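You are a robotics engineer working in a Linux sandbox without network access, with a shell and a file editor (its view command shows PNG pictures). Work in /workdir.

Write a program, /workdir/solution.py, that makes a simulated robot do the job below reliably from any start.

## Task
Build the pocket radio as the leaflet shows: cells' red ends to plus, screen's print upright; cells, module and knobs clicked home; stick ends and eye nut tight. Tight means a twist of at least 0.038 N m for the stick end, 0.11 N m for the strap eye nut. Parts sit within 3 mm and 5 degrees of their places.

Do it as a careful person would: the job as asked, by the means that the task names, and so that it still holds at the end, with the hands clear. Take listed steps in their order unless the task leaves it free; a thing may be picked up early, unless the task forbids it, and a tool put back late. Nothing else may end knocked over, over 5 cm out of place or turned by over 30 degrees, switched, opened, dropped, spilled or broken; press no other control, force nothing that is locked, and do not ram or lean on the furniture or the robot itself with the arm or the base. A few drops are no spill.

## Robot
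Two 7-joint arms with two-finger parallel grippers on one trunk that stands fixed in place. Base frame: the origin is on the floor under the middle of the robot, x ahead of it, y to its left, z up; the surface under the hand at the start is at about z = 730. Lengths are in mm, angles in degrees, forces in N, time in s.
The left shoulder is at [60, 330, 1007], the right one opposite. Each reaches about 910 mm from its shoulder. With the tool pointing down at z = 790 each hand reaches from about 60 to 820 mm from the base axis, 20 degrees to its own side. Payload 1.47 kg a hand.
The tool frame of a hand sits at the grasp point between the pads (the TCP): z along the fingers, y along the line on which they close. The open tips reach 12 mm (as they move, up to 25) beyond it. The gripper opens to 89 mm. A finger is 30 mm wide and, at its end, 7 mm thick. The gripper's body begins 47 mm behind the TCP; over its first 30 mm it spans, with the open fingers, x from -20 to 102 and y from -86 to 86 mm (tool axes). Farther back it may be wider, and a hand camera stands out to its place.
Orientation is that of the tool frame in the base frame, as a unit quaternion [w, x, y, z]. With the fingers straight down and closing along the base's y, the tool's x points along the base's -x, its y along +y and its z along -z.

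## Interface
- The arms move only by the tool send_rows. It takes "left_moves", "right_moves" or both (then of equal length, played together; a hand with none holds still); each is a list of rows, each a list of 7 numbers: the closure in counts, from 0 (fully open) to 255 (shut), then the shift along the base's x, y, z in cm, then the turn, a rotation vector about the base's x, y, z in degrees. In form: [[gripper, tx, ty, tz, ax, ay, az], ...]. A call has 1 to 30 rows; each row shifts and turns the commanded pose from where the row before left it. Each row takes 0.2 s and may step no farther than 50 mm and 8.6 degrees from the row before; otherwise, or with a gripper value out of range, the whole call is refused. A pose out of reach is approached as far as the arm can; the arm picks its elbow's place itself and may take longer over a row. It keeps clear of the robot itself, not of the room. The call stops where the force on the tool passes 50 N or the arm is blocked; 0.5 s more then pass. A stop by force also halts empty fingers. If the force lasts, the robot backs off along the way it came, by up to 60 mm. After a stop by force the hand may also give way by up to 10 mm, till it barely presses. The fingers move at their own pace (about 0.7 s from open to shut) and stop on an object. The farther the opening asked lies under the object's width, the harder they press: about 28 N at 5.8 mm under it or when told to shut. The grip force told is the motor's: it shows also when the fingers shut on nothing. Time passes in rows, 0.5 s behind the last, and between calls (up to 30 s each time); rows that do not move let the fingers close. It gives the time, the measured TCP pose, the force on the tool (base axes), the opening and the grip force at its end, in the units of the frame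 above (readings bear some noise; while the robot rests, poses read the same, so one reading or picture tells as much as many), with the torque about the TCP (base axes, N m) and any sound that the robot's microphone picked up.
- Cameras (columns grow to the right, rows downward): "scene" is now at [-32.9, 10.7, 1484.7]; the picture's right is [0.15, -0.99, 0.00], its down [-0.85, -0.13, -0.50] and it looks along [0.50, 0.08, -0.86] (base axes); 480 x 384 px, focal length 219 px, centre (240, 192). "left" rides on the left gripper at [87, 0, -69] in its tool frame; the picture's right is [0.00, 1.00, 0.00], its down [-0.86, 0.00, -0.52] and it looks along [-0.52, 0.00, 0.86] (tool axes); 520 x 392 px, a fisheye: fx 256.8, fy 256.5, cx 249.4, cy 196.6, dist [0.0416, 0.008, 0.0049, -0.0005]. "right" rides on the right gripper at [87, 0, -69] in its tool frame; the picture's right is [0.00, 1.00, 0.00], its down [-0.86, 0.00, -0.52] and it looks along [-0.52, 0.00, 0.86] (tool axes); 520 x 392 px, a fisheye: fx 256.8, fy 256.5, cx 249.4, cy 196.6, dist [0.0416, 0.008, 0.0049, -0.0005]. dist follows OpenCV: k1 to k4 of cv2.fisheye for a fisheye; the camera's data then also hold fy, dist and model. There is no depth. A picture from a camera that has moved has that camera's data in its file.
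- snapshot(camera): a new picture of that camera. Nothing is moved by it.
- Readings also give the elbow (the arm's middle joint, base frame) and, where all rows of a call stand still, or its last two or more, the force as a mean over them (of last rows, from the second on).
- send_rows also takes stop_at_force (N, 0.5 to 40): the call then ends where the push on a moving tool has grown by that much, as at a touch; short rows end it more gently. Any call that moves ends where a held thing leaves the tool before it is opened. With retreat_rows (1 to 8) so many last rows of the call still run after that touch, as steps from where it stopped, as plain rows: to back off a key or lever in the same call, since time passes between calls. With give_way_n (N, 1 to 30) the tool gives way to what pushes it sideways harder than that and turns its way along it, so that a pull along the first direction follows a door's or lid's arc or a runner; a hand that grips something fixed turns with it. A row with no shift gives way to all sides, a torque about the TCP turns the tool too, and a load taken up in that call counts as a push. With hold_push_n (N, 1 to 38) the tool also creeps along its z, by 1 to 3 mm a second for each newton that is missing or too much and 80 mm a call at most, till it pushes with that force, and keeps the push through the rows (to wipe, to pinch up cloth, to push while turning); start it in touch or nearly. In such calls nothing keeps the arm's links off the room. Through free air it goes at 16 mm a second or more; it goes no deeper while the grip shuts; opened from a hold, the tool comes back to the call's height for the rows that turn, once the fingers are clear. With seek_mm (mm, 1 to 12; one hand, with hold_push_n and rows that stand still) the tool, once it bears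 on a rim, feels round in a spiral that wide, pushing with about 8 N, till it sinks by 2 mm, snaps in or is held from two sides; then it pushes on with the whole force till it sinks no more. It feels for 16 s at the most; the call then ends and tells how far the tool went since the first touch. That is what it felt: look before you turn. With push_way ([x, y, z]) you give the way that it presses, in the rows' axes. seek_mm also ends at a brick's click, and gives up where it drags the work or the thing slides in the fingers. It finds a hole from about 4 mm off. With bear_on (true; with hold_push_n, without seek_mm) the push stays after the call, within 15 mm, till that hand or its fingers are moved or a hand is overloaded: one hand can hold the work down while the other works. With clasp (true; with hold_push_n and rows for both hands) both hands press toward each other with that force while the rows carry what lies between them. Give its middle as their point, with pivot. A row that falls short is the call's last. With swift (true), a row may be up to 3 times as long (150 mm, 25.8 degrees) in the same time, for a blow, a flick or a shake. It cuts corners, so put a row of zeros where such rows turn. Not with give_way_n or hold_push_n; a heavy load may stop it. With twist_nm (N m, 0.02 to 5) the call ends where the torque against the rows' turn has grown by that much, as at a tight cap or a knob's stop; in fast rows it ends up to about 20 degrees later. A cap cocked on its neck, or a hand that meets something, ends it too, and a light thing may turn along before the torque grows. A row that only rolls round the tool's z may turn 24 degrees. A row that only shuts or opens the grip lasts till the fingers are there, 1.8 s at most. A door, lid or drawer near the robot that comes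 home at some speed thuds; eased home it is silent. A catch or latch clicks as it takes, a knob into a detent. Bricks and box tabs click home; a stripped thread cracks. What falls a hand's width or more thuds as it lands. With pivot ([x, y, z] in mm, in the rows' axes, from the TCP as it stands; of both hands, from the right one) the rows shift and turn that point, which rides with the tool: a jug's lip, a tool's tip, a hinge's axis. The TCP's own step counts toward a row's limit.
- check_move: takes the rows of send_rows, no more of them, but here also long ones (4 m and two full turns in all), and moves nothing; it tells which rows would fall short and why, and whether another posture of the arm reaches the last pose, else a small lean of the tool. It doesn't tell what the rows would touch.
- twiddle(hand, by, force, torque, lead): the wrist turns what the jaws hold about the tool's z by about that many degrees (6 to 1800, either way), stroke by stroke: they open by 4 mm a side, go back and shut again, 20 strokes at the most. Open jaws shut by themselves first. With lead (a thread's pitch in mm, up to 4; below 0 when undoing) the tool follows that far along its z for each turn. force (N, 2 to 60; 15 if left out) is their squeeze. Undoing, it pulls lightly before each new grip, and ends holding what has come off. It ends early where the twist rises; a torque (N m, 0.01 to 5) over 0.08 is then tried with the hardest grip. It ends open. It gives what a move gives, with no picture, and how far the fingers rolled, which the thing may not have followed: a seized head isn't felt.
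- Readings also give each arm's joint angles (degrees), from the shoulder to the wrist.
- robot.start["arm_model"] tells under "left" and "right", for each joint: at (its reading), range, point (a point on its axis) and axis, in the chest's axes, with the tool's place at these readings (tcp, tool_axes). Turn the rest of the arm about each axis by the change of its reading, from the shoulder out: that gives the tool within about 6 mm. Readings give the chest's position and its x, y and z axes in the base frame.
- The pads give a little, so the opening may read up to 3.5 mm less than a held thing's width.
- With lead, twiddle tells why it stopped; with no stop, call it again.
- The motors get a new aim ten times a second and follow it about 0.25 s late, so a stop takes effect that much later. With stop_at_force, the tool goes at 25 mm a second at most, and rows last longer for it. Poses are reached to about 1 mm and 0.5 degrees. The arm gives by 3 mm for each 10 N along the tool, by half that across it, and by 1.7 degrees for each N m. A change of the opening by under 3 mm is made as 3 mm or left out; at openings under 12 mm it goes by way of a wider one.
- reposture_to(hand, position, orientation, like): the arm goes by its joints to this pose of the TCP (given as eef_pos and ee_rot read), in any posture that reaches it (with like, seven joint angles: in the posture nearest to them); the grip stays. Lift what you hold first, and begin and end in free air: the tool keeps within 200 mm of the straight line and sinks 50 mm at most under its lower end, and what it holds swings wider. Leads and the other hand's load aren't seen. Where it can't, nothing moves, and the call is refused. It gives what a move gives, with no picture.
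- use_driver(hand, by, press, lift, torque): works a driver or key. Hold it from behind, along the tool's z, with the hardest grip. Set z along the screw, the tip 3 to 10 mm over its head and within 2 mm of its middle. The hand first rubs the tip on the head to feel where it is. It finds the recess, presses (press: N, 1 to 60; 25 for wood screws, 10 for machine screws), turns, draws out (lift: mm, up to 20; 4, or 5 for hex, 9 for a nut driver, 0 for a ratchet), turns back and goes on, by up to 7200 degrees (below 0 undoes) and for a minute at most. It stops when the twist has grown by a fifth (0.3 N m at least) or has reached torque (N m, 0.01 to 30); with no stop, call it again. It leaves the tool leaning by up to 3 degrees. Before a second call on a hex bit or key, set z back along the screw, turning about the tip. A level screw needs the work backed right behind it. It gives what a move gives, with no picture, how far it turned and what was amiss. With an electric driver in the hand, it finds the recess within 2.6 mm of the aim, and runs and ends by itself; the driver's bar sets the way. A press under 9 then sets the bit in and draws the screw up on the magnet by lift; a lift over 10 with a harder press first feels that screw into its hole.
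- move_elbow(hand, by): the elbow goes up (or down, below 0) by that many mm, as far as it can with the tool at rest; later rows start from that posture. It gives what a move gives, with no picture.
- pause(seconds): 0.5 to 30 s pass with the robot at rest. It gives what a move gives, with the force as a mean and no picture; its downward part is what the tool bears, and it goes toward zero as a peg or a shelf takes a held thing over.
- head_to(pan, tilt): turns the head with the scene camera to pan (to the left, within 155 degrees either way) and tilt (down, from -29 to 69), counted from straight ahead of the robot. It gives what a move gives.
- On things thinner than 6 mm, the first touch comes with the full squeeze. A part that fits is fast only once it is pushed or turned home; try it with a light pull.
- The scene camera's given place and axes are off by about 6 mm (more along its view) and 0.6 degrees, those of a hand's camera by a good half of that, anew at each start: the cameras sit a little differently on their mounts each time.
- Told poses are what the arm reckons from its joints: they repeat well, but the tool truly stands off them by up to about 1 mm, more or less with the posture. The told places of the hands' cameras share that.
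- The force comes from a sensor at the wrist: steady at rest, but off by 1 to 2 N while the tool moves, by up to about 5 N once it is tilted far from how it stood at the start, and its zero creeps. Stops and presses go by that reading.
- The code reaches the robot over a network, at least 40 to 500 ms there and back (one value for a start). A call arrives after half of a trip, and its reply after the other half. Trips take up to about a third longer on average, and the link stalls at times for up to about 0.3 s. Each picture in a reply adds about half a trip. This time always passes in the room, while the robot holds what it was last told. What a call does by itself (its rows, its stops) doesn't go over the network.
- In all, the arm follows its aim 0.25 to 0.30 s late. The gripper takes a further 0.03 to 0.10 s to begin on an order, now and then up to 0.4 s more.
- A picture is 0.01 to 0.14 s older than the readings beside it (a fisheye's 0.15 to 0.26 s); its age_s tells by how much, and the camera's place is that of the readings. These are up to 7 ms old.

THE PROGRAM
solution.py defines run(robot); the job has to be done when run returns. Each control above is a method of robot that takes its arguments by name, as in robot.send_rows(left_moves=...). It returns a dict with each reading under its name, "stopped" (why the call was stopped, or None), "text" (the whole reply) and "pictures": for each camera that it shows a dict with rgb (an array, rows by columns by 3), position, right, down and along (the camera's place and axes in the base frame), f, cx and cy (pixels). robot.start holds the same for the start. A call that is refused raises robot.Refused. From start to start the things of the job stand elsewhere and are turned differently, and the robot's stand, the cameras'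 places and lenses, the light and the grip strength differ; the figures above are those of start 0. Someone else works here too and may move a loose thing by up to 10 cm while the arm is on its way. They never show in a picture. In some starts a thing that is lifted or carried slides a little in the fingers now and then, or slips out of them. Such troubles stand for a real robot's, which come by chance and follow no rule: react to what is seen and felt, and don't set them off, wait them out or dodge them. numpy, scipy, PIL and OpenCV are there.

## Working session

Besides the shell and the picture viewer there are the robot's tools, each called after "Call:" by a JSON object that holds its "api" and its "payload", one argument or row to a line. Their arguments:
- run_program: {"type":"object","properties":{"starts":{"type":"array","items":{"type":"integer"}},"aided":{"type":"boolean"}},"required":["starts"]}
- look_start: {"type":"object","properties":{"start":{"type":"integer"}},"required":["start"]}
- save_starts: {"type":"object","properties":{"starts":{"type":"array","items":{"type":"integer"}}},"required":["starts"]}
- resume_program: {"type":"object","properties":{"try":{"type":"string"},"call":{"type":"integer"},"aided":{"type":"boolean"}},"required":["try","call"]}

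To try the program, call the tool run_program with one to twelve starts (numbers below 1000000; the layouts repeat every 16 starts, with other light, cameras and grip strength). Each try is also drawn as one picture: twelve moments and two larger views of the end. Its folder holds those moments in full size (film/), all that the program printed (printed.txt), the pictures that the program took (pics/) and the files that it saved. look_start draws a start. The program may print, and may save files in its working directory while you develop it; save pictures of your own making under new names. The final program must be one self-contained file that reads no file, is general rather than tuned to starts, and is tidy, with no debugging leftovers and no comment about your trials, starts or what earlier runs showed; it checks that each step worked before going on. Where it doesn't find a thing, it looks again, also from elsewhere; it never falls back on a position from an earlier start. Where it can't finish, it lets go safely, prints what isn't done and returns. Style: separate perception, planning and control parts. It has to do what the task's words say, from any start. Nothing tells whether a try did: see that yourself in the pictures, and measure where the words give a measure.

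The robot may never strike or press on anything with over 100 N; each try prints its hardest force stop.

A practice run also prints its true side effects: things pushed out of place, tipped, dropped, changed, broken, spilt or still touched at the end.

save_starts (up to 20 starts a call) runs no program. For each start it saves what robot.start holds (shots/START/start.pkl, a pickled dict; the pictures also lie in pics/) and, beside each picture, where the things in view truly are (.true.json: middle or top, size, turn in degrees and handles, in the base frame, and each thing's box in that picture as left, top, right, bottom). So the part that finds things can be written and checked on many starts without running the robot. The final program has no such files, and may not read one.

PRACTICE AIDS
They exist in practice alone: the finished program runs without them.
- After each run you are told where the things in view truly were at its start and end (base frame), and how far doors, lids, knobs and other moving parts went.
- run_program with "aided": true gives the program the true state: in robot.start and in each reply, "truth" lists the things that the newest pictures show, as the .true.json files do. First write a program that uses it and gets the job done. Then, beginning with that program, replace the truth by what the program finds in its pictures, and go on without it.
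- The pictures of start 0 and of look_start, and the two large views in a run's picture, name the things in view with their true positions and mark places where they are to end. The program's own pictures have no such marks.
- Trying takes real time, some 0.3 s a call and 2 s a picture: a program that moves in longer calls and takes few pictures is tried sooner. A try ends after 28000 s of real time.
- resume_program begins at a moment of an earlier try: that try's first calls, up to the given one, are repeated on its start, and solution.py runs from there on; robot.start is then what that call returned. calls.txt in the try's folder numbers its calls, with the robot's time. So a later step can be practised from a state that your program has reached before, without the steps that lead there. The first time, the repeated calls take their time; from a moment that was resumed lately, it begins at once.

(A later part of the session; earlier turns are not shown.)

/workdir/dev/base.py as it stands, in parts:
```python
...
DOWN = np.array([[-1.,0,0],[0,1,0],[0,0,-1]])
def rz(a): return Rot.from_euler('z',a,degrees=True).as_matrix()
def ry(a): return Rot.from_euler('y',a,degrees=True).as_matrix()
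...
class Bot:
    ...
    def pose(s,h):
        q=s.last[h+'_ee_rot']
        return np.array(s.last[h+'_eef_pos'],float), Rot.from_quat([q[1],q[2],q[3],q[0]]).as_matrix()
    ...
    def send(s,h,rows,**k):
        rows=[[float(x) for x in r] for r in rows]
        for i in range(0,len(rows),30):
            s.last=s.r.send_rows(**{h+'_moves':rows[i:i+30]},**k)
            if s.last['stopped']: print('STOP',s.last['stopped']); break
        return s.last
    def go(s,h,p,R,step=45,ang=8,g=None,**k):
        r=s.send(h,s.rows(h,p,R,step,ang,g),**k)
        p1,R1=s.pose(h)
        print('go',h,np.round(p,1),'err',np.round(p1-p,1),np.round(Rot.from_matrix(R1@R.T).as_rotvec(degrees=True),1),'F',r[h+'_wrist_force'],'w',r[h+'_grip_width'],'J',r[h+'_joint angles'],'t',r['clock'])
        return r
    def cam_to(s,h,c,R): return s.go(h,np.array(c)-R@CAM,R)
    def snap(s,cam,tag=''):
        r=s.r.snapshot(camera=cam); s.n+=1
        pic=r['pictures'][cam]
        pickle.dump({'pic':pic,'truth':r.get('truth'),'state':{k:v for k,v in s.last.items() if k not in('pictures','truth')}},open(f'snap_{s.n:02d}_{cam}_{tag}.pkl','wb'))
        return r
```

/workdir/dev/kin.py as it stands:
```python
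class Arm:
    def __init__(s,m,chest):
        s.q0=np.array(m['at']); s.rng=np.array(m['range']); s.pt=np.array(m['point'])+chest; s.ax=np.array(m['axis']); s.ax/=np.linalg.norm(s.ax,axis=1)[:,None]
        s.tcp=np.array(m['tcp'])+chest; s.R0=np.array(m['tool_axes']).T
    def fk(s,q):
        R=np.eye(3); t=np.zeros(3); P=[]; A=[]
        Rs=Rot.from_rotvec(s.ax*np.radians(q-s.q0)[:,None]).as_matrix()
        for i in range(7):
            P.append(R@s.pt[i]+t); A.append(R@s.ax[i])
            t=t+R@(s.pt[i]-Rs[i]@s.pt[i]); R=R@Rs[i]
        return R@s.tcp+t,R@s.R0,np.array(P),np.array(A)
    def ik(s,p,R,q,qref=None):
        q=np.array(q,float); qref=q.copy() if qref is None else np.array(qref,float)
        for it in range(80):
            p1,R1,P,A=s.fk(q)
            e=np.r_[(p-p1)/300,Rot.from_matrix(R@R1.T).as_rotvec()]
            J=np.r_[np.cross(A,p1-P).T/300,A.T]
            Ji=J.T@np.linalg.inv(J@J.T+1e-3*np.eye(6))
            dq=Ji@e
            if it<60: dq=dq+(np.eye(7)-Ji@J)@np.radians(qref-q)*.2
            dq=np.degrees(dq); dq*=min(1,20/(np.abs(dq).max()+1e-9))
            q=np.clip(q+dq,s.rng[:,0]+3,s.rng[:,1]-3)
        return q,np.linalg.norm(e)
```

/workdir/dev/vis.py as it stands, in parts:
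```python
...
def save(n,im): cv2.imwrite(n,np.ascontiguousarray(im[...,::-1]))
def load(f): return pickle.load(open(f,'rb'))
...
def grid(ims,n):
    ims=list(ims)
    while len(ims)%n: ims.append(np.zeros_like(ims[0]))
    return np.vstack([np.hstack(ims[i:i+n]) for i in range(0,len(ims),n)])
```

View /workdir/pics/a.png

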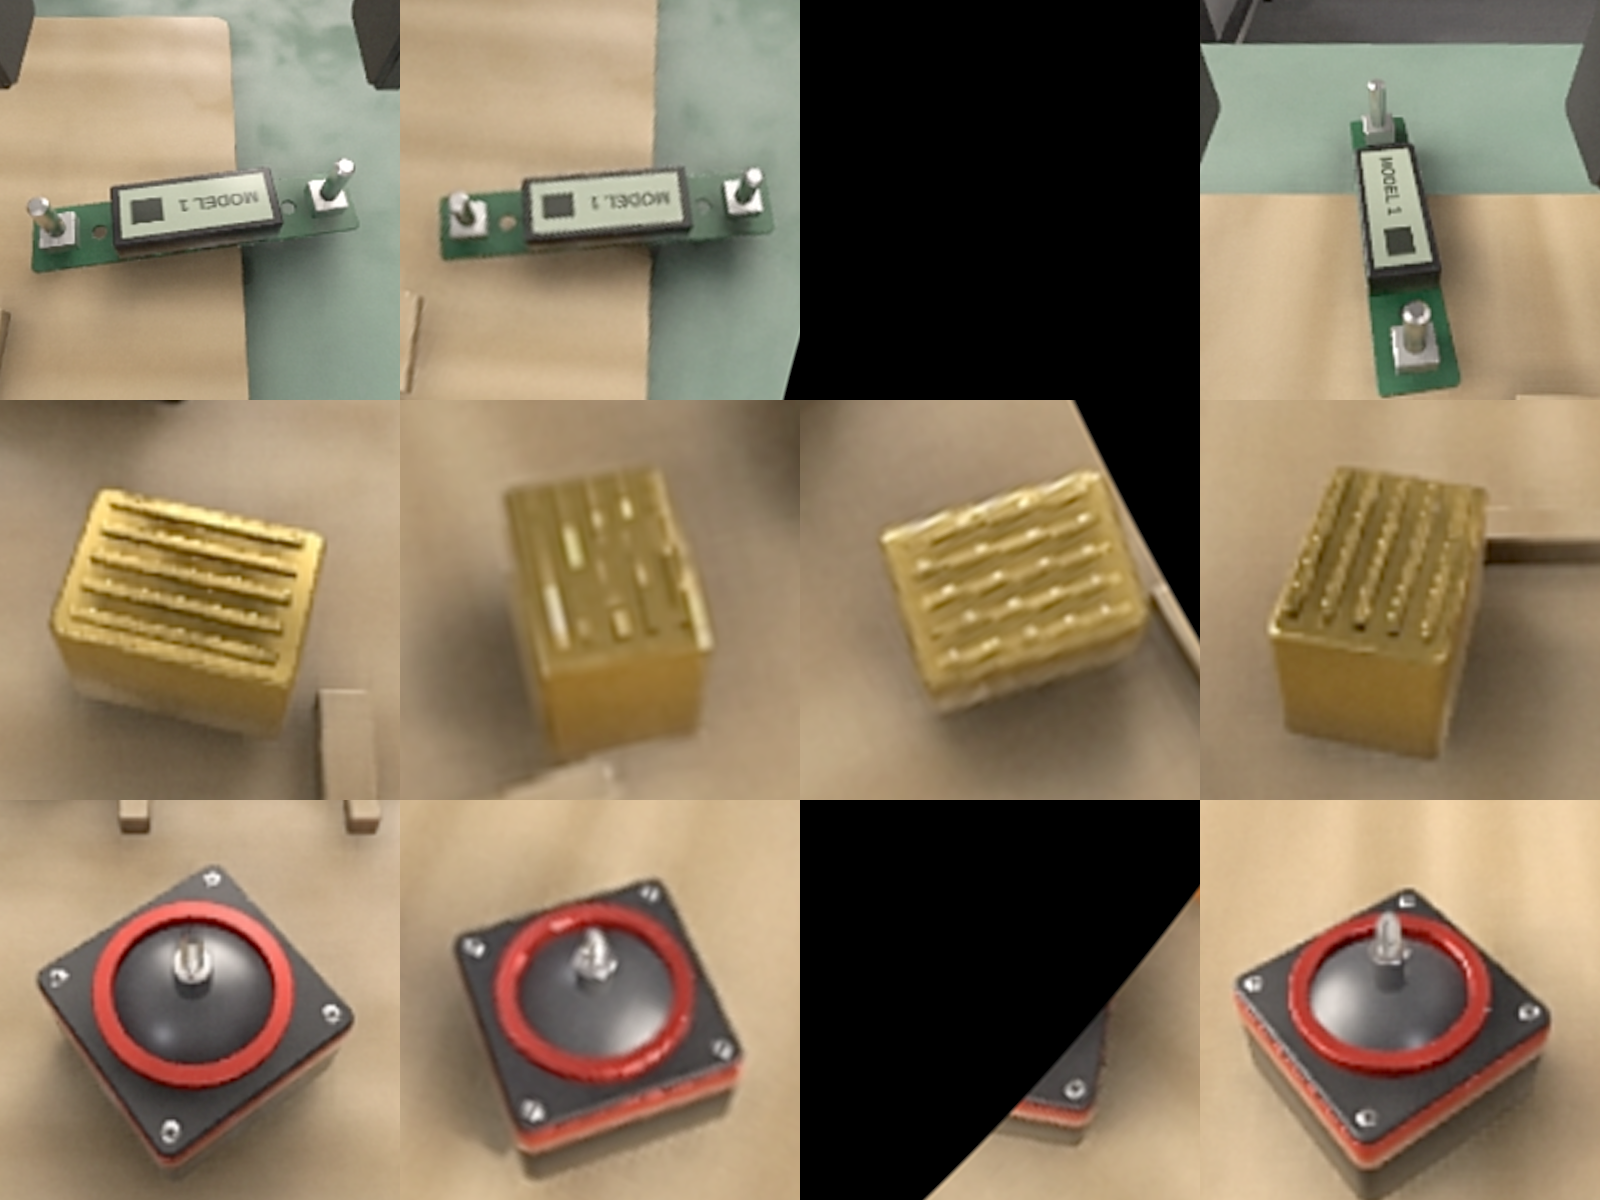

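View /workdir/pics/b.png

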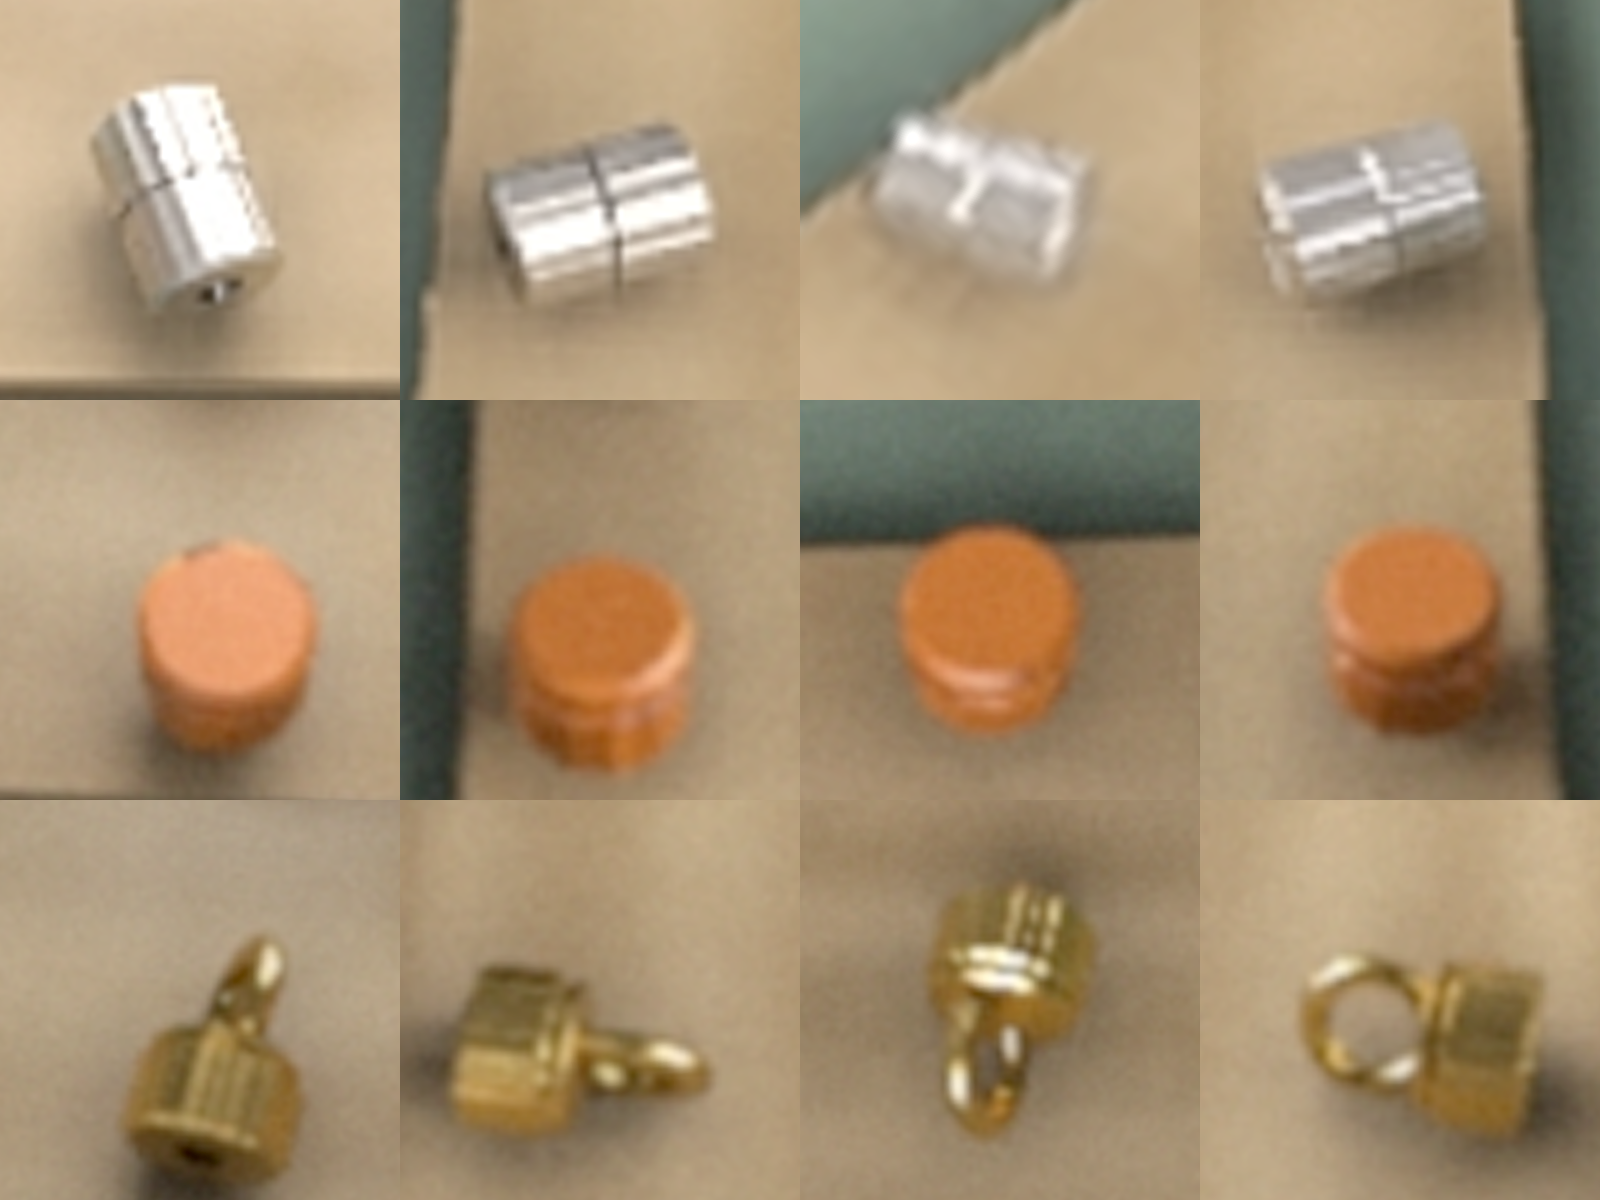

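View /workdir/pics/c.png

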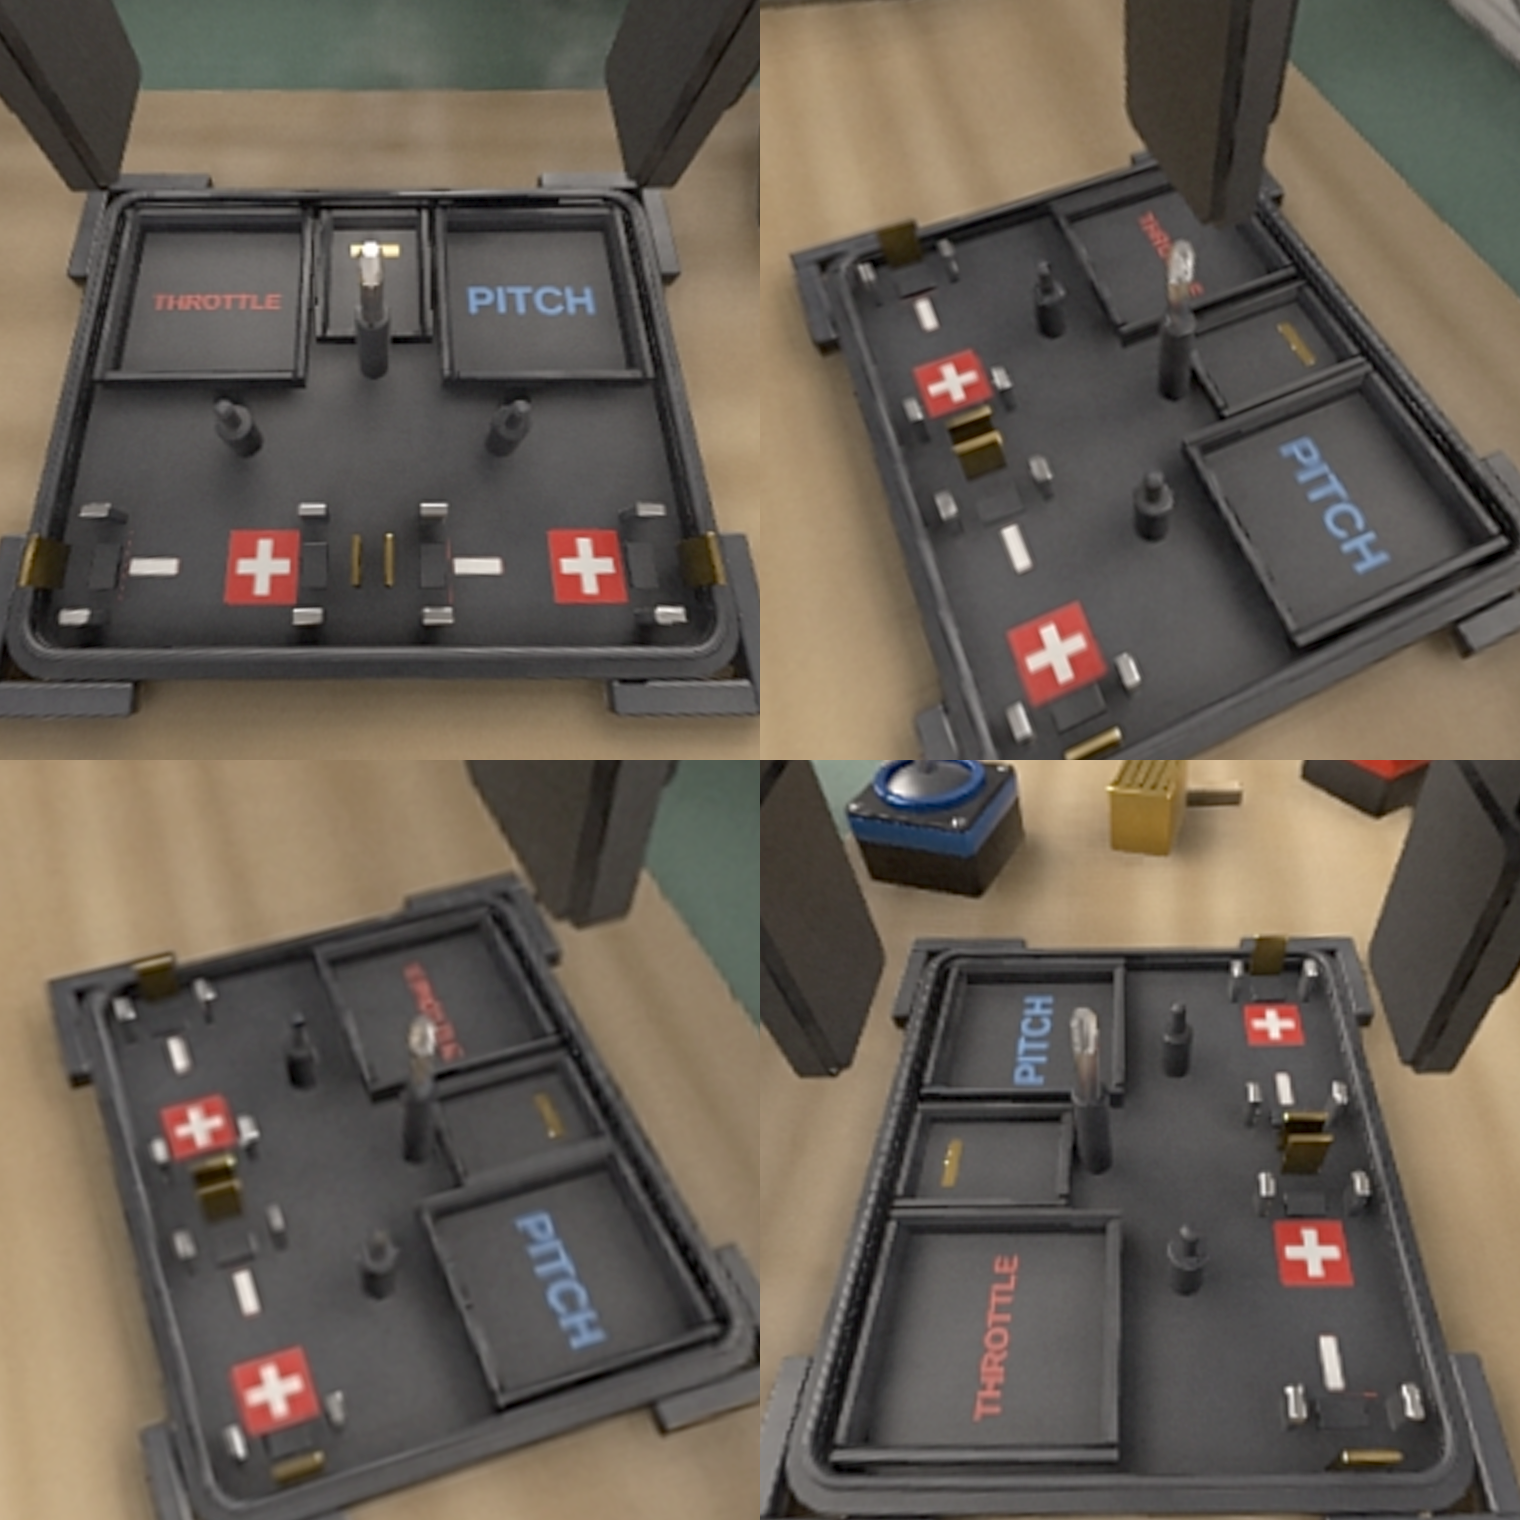

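View /workdir/pics/d.png

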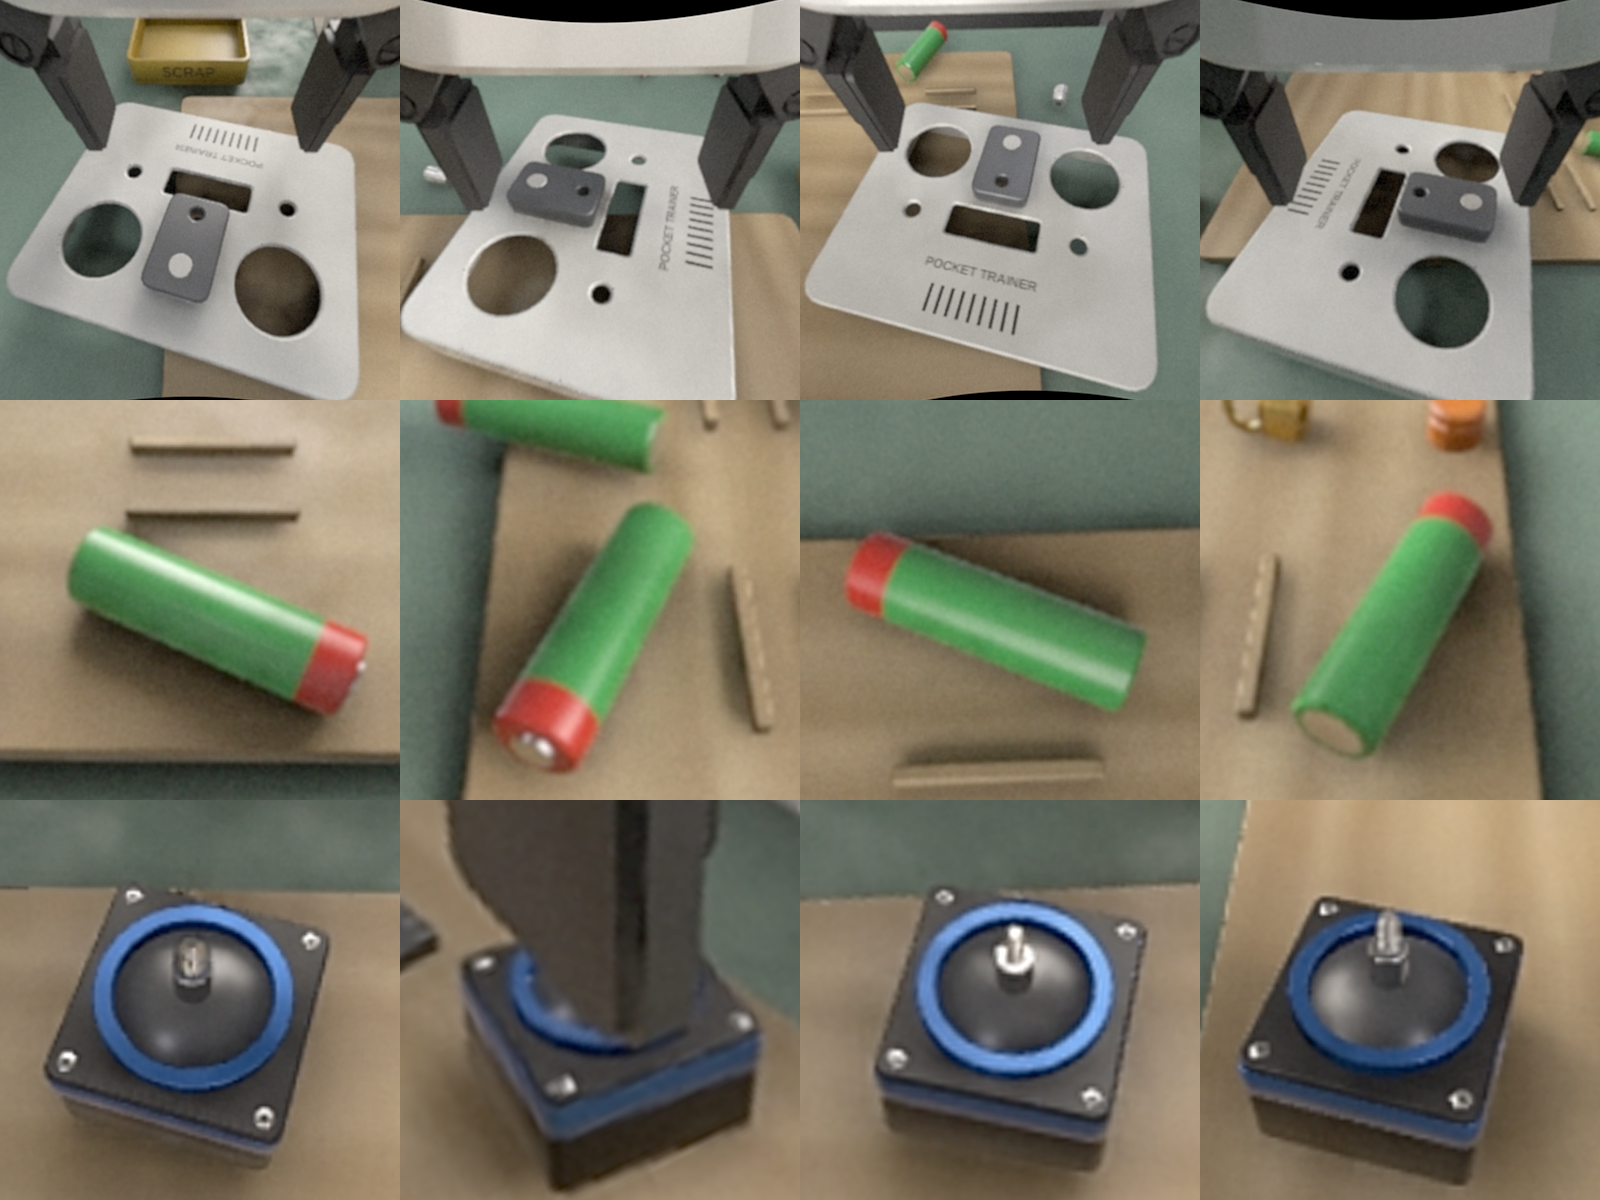

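```bash
cd /workdir && python3 -c "
import sys; sys.path.insert(0,'dev')
from vis import *
ims=[]
for s in range(16):
    st=load(f'shots/{s}/start.pkl'); p=st['pictures']['scene']
    im=p['rgb'][20:290,40:440].copy(); cv2.putText(im,str(s),(5,20),0,.7,(255,255,0),2); ims.append(im)
    l=st['pictures']['left']; r=st['pictures']['right']
    print(s,st['left_eef_pos'],st['right_eef_pos'],st['head pan, tilt'],p['f'],p['position'],l['f'],l['cx'],l['cy'],l['dist'],r['f'],st['left_joint angles'],st['right_joint angles'])
save('pics/a.png',grid(ims,4))
"
```

```text
0 [441.0, 139.6, 1057.1] [614.6, -257.7, 989.6] [8.8, 59.8] 219.2 [ -32.9   10.7 1484.7] 256.8 249.4 196.6 [ 0.0416  0.008   0.0049 -0.0005] 256.8 [46.7, -11.0, -18.2, 113.2, -3.5, 77.2, -150.4] [-34.5, 24.1, 51.6, 91.5, -19.4, 73.9, -159.9]
1 [427.6, 176.5, 1021.7] [449.9, -110.2, 1005.8] [8.0, 56.9] 239.0 [ -29.4   10.2 1488.4] 256.8 249.4 196.6 [ 0.0416  0.008   0.0049 -0.0005] 256.8 [39.1, -15.9, -14.6, 123.8, -4.2, 71.6, -153.7] [29.0, -5.5, 0.4, 116.6, 0.0, 68.9, -150.6]
2 [441.0, 141.4, 1014.9] [574.8, -326.9, 990.7] [1.7, 59.1] 194.4 [ -31.4    2.  1485.5] 256.8 249.4 196.6 [ 0.0416  0.008   0.0049 -0.0005] 256.8 [40.1, -10.3, -12.8, 119.8, -2.4, 70.3, -151.6] [111.8, -41.6, -89.3, 101.0, -42.2, 82.2, -150.2]
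3 [451.5, 101.1, 1041.0] [438.2, -293.2, 1046.4] [3.9, 54.4] 212.5 [ -26.1    5.2 1491.6] 256.8 249.4 196.6 [ 0.0416  0.008   0.0049 -0.0005] 256.8 [27.6, -5.0, 2.6, 110.3, 0.2, 74.7, -149.9] [63.4, -30.3, -45.8, 122.4, -21.5, 80.5, -154.6]
4 [413.3, 207.6, 1059.8] [434.6, -157.3, 994.6] [2.8, 48.2] 247.5 [ -18.3    4.  1498.8] 256.8 249.4 196.6 [ 0.0416  0.008   0.0049 -0.0005] 256.8 [37.7, -21.1, -15.4, 121.8, -5.6, 78.8, -155.5] [83.0, -20.4, -51.9, 124.5, -17.0, 69.3, -141.0]
5 [475.8, 253.0, 995.4] [453.0, -94.8, 1048.8] [7.4, 56.7] 209.5 [ -29.     9.5 1488.6] 256.8 249.4 196.6 [ 0.0416  0.008   0.0049 -0.0005] 256.8 [35.4, -10.9, -23.2, 122.9, -4.6, 67.2, -165.6] [30.8, -4.0, 0.1, 107.9, 0.1, 76.3, -149.1]
6 [431.2, 167.0, 1071.7] [435.7, -156.3, 1054.6] [-3.3, 56.9] 215.2 [ -28.9   -4.3 1488.3] 256.8 249.4 196.6 [ 0.0416  0.008   0.0049 -0.0005] 256.8 [39.6, -14.8, -13.8, 114.7, -3.6, 79.6, -153.1] [85.9, -22.5, -51.1, 115.4, -17.7, 79.5, -139.7]
7 [396.3, 239.1, 1065.5] [428.2, -175.1, 1022.3] [-4.3, 55.6] 180.4 [ -27.4   -5.6 1490.1] 256.8 249.4 196.6 [ 0.0416  0.008   0.0049 -0.0005] 256.8 [35.7, -26.6, -16.1, 125.0, -7.3, 80.8, -157.5] [82.2, -25.7, -50.0, 122.8, -20.0, 75.3, -139.7]
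8 [439.5, 145.2, 1016.9] [429.7, -173.9, 1055.4] [0.4, 53.0] 188.5 [-2.4300e+01  5.0000e-01  1.4936e+03] 256.8 249.4 196.6 [ 0.0416  0.008   0.0049 -0.0005] 256.8 [40.0, -11.0, -12.9, 120.2, -2.7, 70.5, -151.9] [84.1, -26.1, -49.7, 117.4, -19.9, 80.8, -139.2]
9 [427.2, 177.0, 1018.7] [364.2, -143.3, 1079.0] [5.6, 40.8] 195.1 [ -13.5    8.7 1511.3] 256.8 249.4 196.6 [ 0.0416  0.008   0.0049 -0.0005] 256.8 [39.1, -16.0, -14.6, 124.3, -4.2, 71.2, -153.7] [60.0, -25.9, -22.2, 121.4, -9.6, 83.0, -139.0]
10 [423.6, 185.9, 1014.4] [433.5, -161.8, 1047.5] [4.7, 55.7] 187.0 [ -27.6    6.2 1489.9] 256.8 249.4 196.6 [ 0.0416  0.008   0.0049 -0.0005] 256.8 [38.6, -17.2, -15.1, 126.1, -4.7, 70.6, -154.2] [85.5, -23.8, -51.1, 117.2, -18.7, 78.8, -139.3]
11 [471.4, 234.8, 995.0] [420.7, -192.4, 1032.9] [4.7, 57.3] 223.5 [ -29.4    6.  1487.9] 256.8 249.4 196.6 [ 0.0416  0.008   0.0049 -0.0005] 256.8 [80.2, -21.6, -59.5, 122.3, -19.8, 70.2, -150.4] [80.8, -29.8, -48.5, 123.3, -22.2, 78.4, -139.0]
12 [472.4, 248.7, 1012.2] [479.9, -259.9, 987.2] [-5.7, 54.0] 203.4 [ -25.9   -7.6 1492.2] 256.8 249.4 196.6 [ 0.0416  0.008   0.0049 -0.0005] 256.8 [87.7, -30.3, -63.6, 119.6, -27.8, 76.6, -145.4] [78.2, -20.9, -61.6, 122.7, -19.6, 68.8, -154.4]
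13 [413.5, 208.0, 1028.8] [440.4, -142.3, 1062.6] [-0.6, 51.7] 195.3 [-2.3000e+01 -9.0000e-01  1.4953e+03] 256.8 249.4 196.6 [ 0.0416  0.008   0.0049 -0.0005] 256.8 [72.0, -29.5, -43.0, 126.2, -20.3, 77.2, -142.2] [87.0, -19.2, -51.9, 112.4, -15.2, 80.0, -140.5]
14 [485.1, 223.5, 986.8] [417.4, -199.2, 1022.8] [5.0, 50.3] 180.2 [ -21.8    7.  1497.2] 256.8 249.4 196.6 [ 0.0416  0.008   0.0049 -0.0005] 256.8 [94.9, -25.9, -70.8, 119.9, -25.9, 71.0, -145.0] [80.1, -31.3, -48.7, 125.6, -23.6, 77.4, -138.6]
15 [462.4, 23.1, 1038.0] [446.1, -369.3, 986.9] [-9.4, 54.0] 203.0 [ -26.4  -12.5 1492.2] 256.8 249.4 196.6 [ 0.0416  0.008   0.0049 -0.0005] 256.8 [25.1, 5.4, 13.0, 98.9, -1.3, 75.8, -141.6] [70.6, -42.2, -61.0, 128.0, -36.8, 78.4, -154.1]
```

View /workdir/pics/a.png

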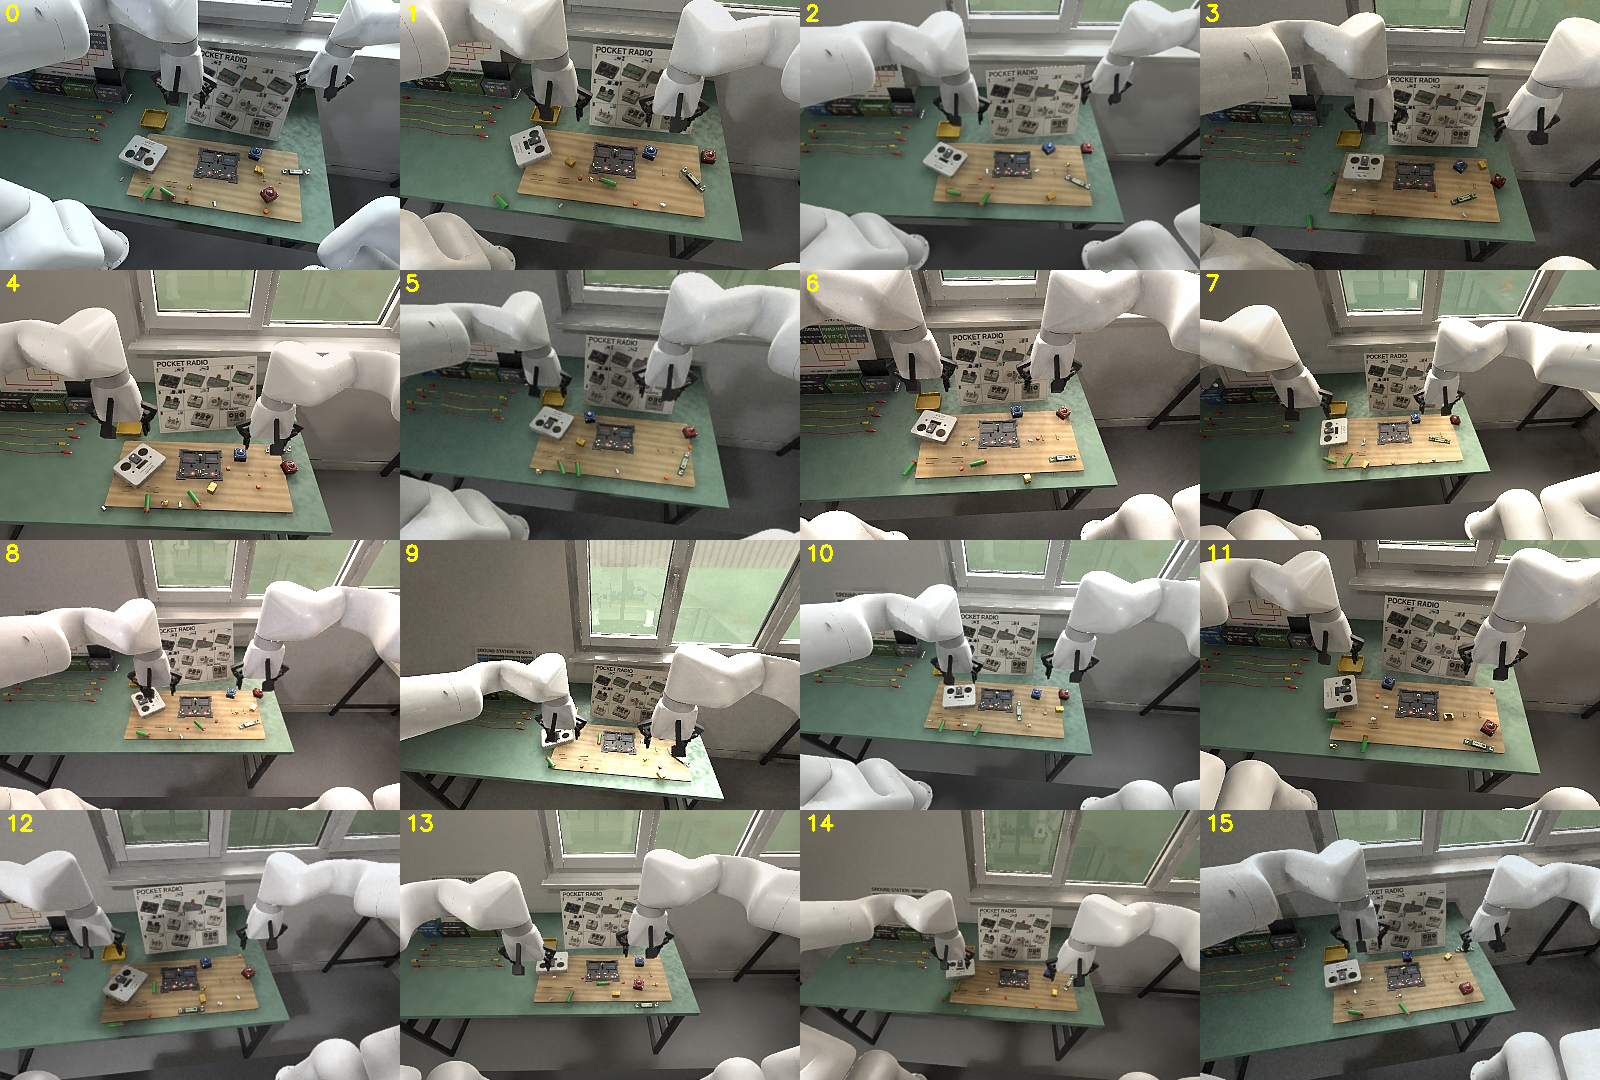

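```bash
cd /workdir && cat dev/base.py dev/kin.py > solution.py; cat >> solution.py <<'EOF'
def run(robot):
    b=Bot(robot)
    b.go('left',[400,430,1000],DOWN)
    h='right'
    b.go(h,[340,-40,900],DOWN)
    b.go(h,[340,-40,800],DOWN)
    def show(t): print(t,b.last[h+'_eef_pos'],np.round(Rot.from_matrix(b.pose(h)[1]@DOWN.T).as_rotvec(degrees=True),2),b.last[h+'_wrist_force'],b.last[h+'_wrist_torque'],b.last[h+'_grip_width'],b.last[h+'_gripper_force'],b.last['clock'],b.last['stopped'])
    for i in range(3):
        b.send(h,[[0,0,0,0,0,0,0]]); show('zero')
    b.last=robot.pause(seconds=1); show('pause')
    for d in (.03,.03,.03,.03,-.03,-.03,-.03,-.03,.1,.1,-.1,-.1):
        b.send(h,[[0,d,0,0,0,0,0]]); show(f'dx{d}')
    for d in (.03,.03,.03,-.03,-.03,-.03):
        b.send(h,[[0,0,d,0,0,0,0]]); show(f'dy{d}')
    for g in (0,60,120,160,200,230,255):
        b.send(h,[[g,0,0,0,0,0,0]]); b.grip[h]=g; show(f'g{g}')
        b.snap(h,f'g{g}')
        b.go(h,[340,-40,772],DOWN)
        b.send(h,[[g,0,0,-.2,0,0,0]]*14,stop_at_force=3); show('touch')
        if g==255: print(b.last['text'])
        b.send(h,[[g,0,0,0,0,0,0]]*3); show('rest')
        b.send(h,[[g,0,0,1,0,0,0]]); show('up10')
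        b.go(h,[340,-40,800],DOWN)
    print(robot.check_move(right_moves=[[0,50,0,0,0,0,0]]))
    b.go(h,[400,-100,900],DOWN,g=0)
    c=np.array([443,25,745.])
    for h,sg in (('right',-1),('left',1)):
        b.go(h,[400,100*sg,900],DOWN,g=0)
        for yaw,tilt,d in ((0,0,190),(0,25,150),(0,-15,200),(45,10,160),(90,0,190),(90,25,150),(135,10,170),(180,0,190),(180,25,150),(225,10,170),(270,0,190),(270,25,150)):
            R=rz(sg*yaw)@ry(tilt)@DOWN
            al=R@np.array([-.52,0,.86])
            b.cam_to(h,c-al*(d+15),R); b.send(h,[[0]*7]); b.snap(h,f'cal{yaw}_{tilt}')
        b.go(h,[400,200*sg,950],rz(sg*180)@DOWN)
        b.go(h,[400,430*sg,950],rz(sg*90)@DOWN)
EOF
```

```text
(no output)
```

Call:
{"api": "run_program", "payload": {
  "starts": [0]
}}

```text
start 0: the program ran to its end; ended at 165 s after 154 calls; force stops 0; side effects: none; picture: runs/005_start0/film.png
truly, at the start (base frame, mm): screen board middle [458.0, -280.0, 754.0], turned 98.0 degrees; throttle gimbal middle [339.0, -176.0, 765.0], turned 37.0 degrees; pitch gimbal middle [514.0, -119.0, 765.0], turned -16.0 degrees; radio face shell middle [438.0, 327.0, 760.0], turned 75.0 degrees; lithium cell middle [285.0, 190.0, 750.0], turned -115.0 degrees; lithium cell middle [270.0, 264.0, 750.0], turned 158.0 degrees; link module middle [437.0, -137.0, 754.0], turned -14.0 degrees; stick end middle [319.0, 385.0, 736.0], turned -107.0 degrees; trim knob middle [271.0, 117.0, 747.0], turned 38.0 degrees; stick end middle [273.0, 16.0, 747.0], turned 111.0 degrees; trim knob middle [275.0, -168.0, 747.0], turned 173.0 degrees; strap eye nut middle [327.0, 114.0, 749.0], turned -104.0 degrees; radio leaflet middle [730.0, -17.0, 863.0], turned -96.0 degrees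; radio back shell middle [443.0, 25.0, 768.0], turned -90.0 degrees; radio building board middle [408.0, 25.0, 739.0], turned -90.0 degrees; scrap tray middle [638.0, 340.0, 742.0], turned -90.0 degrees
truly, at the end (base frame, mm): screen board middle [458.0, -280.0, 754.0], turned 98.0 degrees; throttle gimbal middle [339.0, -176.0, 765.0], turned 37.0 degrees; pitch gimbal middle [514.0, -119.0, 765.0], turned -16.0 degrees; radio face shell middle [438.0, 327.0, 760.0], turned 75.0 degrees; lithium cell middle [285.0, 190.0, 750.0], turned -115.0 degrees; lithium cell middle [270.0, 264.0, 750.0], turned 158.0 degrees; link module middle [437.0, -137.0, 754.0], turned -14.0 degrees; trim knob middle [271.0, 117.0, 747.0], turned 38.0 degrees; stick end middle [273.0, 16.0, 747.0], turned 111.0 degrees; trim knob middle [275.0, -168.0, 747.0], turned 173.0 degrees; strap eye nut middle [327.0, 114.0, 749.0], turned -104.0 degrees; scrap tray middle [638.0, 340.0, 742.0], turned -90.0 degrees
.1, 148.4] t 114.4
go right [ 400 -200  950] err [-1.3 -0.3 -0.3] [ 0.6 -0.3  0.3] F [0.1, -0.2, -0.1] w 88.8 J [32.6, -20.4, -11.0, 140.0, -4.0, 59.5, 23.8] t 118.6
go right [ 400 -430  950] err [ 0.5  0.2 -0.4] [ 0.  -0.2  0.2] F [0.5, 0.1, 0.1] w 88.8 J [35.5, -31.6, -46.2, 140.0, -24.6, 65.1, -85.4] t 121.7
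go left [400 100 900] err [-0.5 -0.2  0.1] [0.1 0.  0. ] F [-0.6, 0.0, 0.4] w 88.8 J [63.1, -7.1, -28.5, 135.6, -4.4, 50.9, -142.4] t 124.1
go left [423.4  25.  852.3] err [ 0.   0.  -0.4] [0. 0. 0.] F [-0.8, 0.2, -0.3] w 88.8 J [64.4, 10.9, -24.9, 125.1, 6.4, 45.2, -144.7] t 125.6
go left [474.9  25.  810.6] err [ 0.5 -1.1  0. ] [-0.2 -0.3 -0.2] F [0.5, 0.0, -0.1] w 88.8 J [47.8, 38.0, -21.4, 91.4, 25.0, 77.1, -163.2] t 128.2
go left [389.   25.  850.5] err [ 0.1 -0.5  0.4] [-0.2  0.2  0.3] F [-0.5, 0.2, 0.2] w 88.8 J [74.9, 1.2, -29.3, 140.2, -20.3, 29.8, -117.1] t 131.0
go left [450.2  32.2 826. ] err [0.4 0.1 0. ] [-0.1  0.  -0. ] F [-0.5, -0.3, 0.0] w 88.8 J [63.1, 19.4, -30.7, 119.8, 26.7, 48.7, -120.1] t 134.4
go left [443.    5.4 852.3] err [0.4 0.2 0. ] [ 0.2 -0.3  0.2] F [-0.3, -0.3, -0.2] w 88.8 J [79.8, 18.9, -41.6, 118.6, 16.4, 48.1, -61.1] t 137.4
go left [443.   56.9 810.6] err [-1.  -0.5  0. ] [-0.1  0.  -0.2] F [-0.7, -0.2, -0.1] w 88.8 J [60.7, 12.6, -30.5, 135.1, 57.0, 33.5, -107.3] t 140.0
go left [438.3  29.7 835.3] err [0.7 0.4 0.4] [-0.1 -0.  -0.1] F [-1.0, -0.2, 0.2] w 88.8 J [85.9, 12.7, -47.4, 133.2, 20.9, 29.6, -22.5] t 143.2
go left [462.6  25.  852.3] err [0.8 0.6 0. ] [-0.3  0.1  0.2] F [-0.5, 0.4, 0.2] w 88.8 J [87.5, 24.5, -54.5, 117.2, 26.2, 50.9, 18.7] t 146.2
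go left [411.1  25.  810.6] err [-0.5 -0.7  0.2] [0.2 0.  0.2] F [-0.5, 0.2, -0.1] w 88.8 J [119.0, 26.5, -68.1, 143.8, 18.7, 11.9, 38.5] t 148.8
go left [438.3  20.3 835.3] err [ 0.4  0.4 -0.4] [ 0.2 -0.2  0.2] F [0.2, 0.1, 0.0] w 88.8 J [107.1, 34.3, -68.3, 122.2, 29.6, 47.1, 67.2] t 151.8
go left [443.   44.6 852.3] err [ 0.  -0.5  0.7] [-0.2  0.   0. ] F [-0.5, 0.1, 0.3] w 88.8 J [106.1, 34.4, -75.6, 121.9, 41.4, 56.3, 97.4] t 154.8
go left [443.   -6.9 810.6] err [ 0.1 -0.   0.2] [ 0.3 -0.2  0.1] F [0.2, 0.6, 0.0] w 88.8 J [97.3, 56.5, -64.9, 96.6, 30.8, 74.3, 115.0] t 157.6
go left [400 200 950] err [-1.1  0.1 -1.1] [-0.1 -0.2 -0.1] F [-0.5, 0.2, 0.4] w 88.8 J [152.6, 27.8, -136.3, 139.0, 21.2, 63.2, 2.9] t 161.8
go left [400 430 950] err [1.2 0.5 0.6] [ 0.1 -0.1  0. ] F [-0.2, -0.1, 0.2] w 88.8 J [133.7, 24.0, -152.6, 140.6, 12.2, 61.4, -116.8] t 164.9
```

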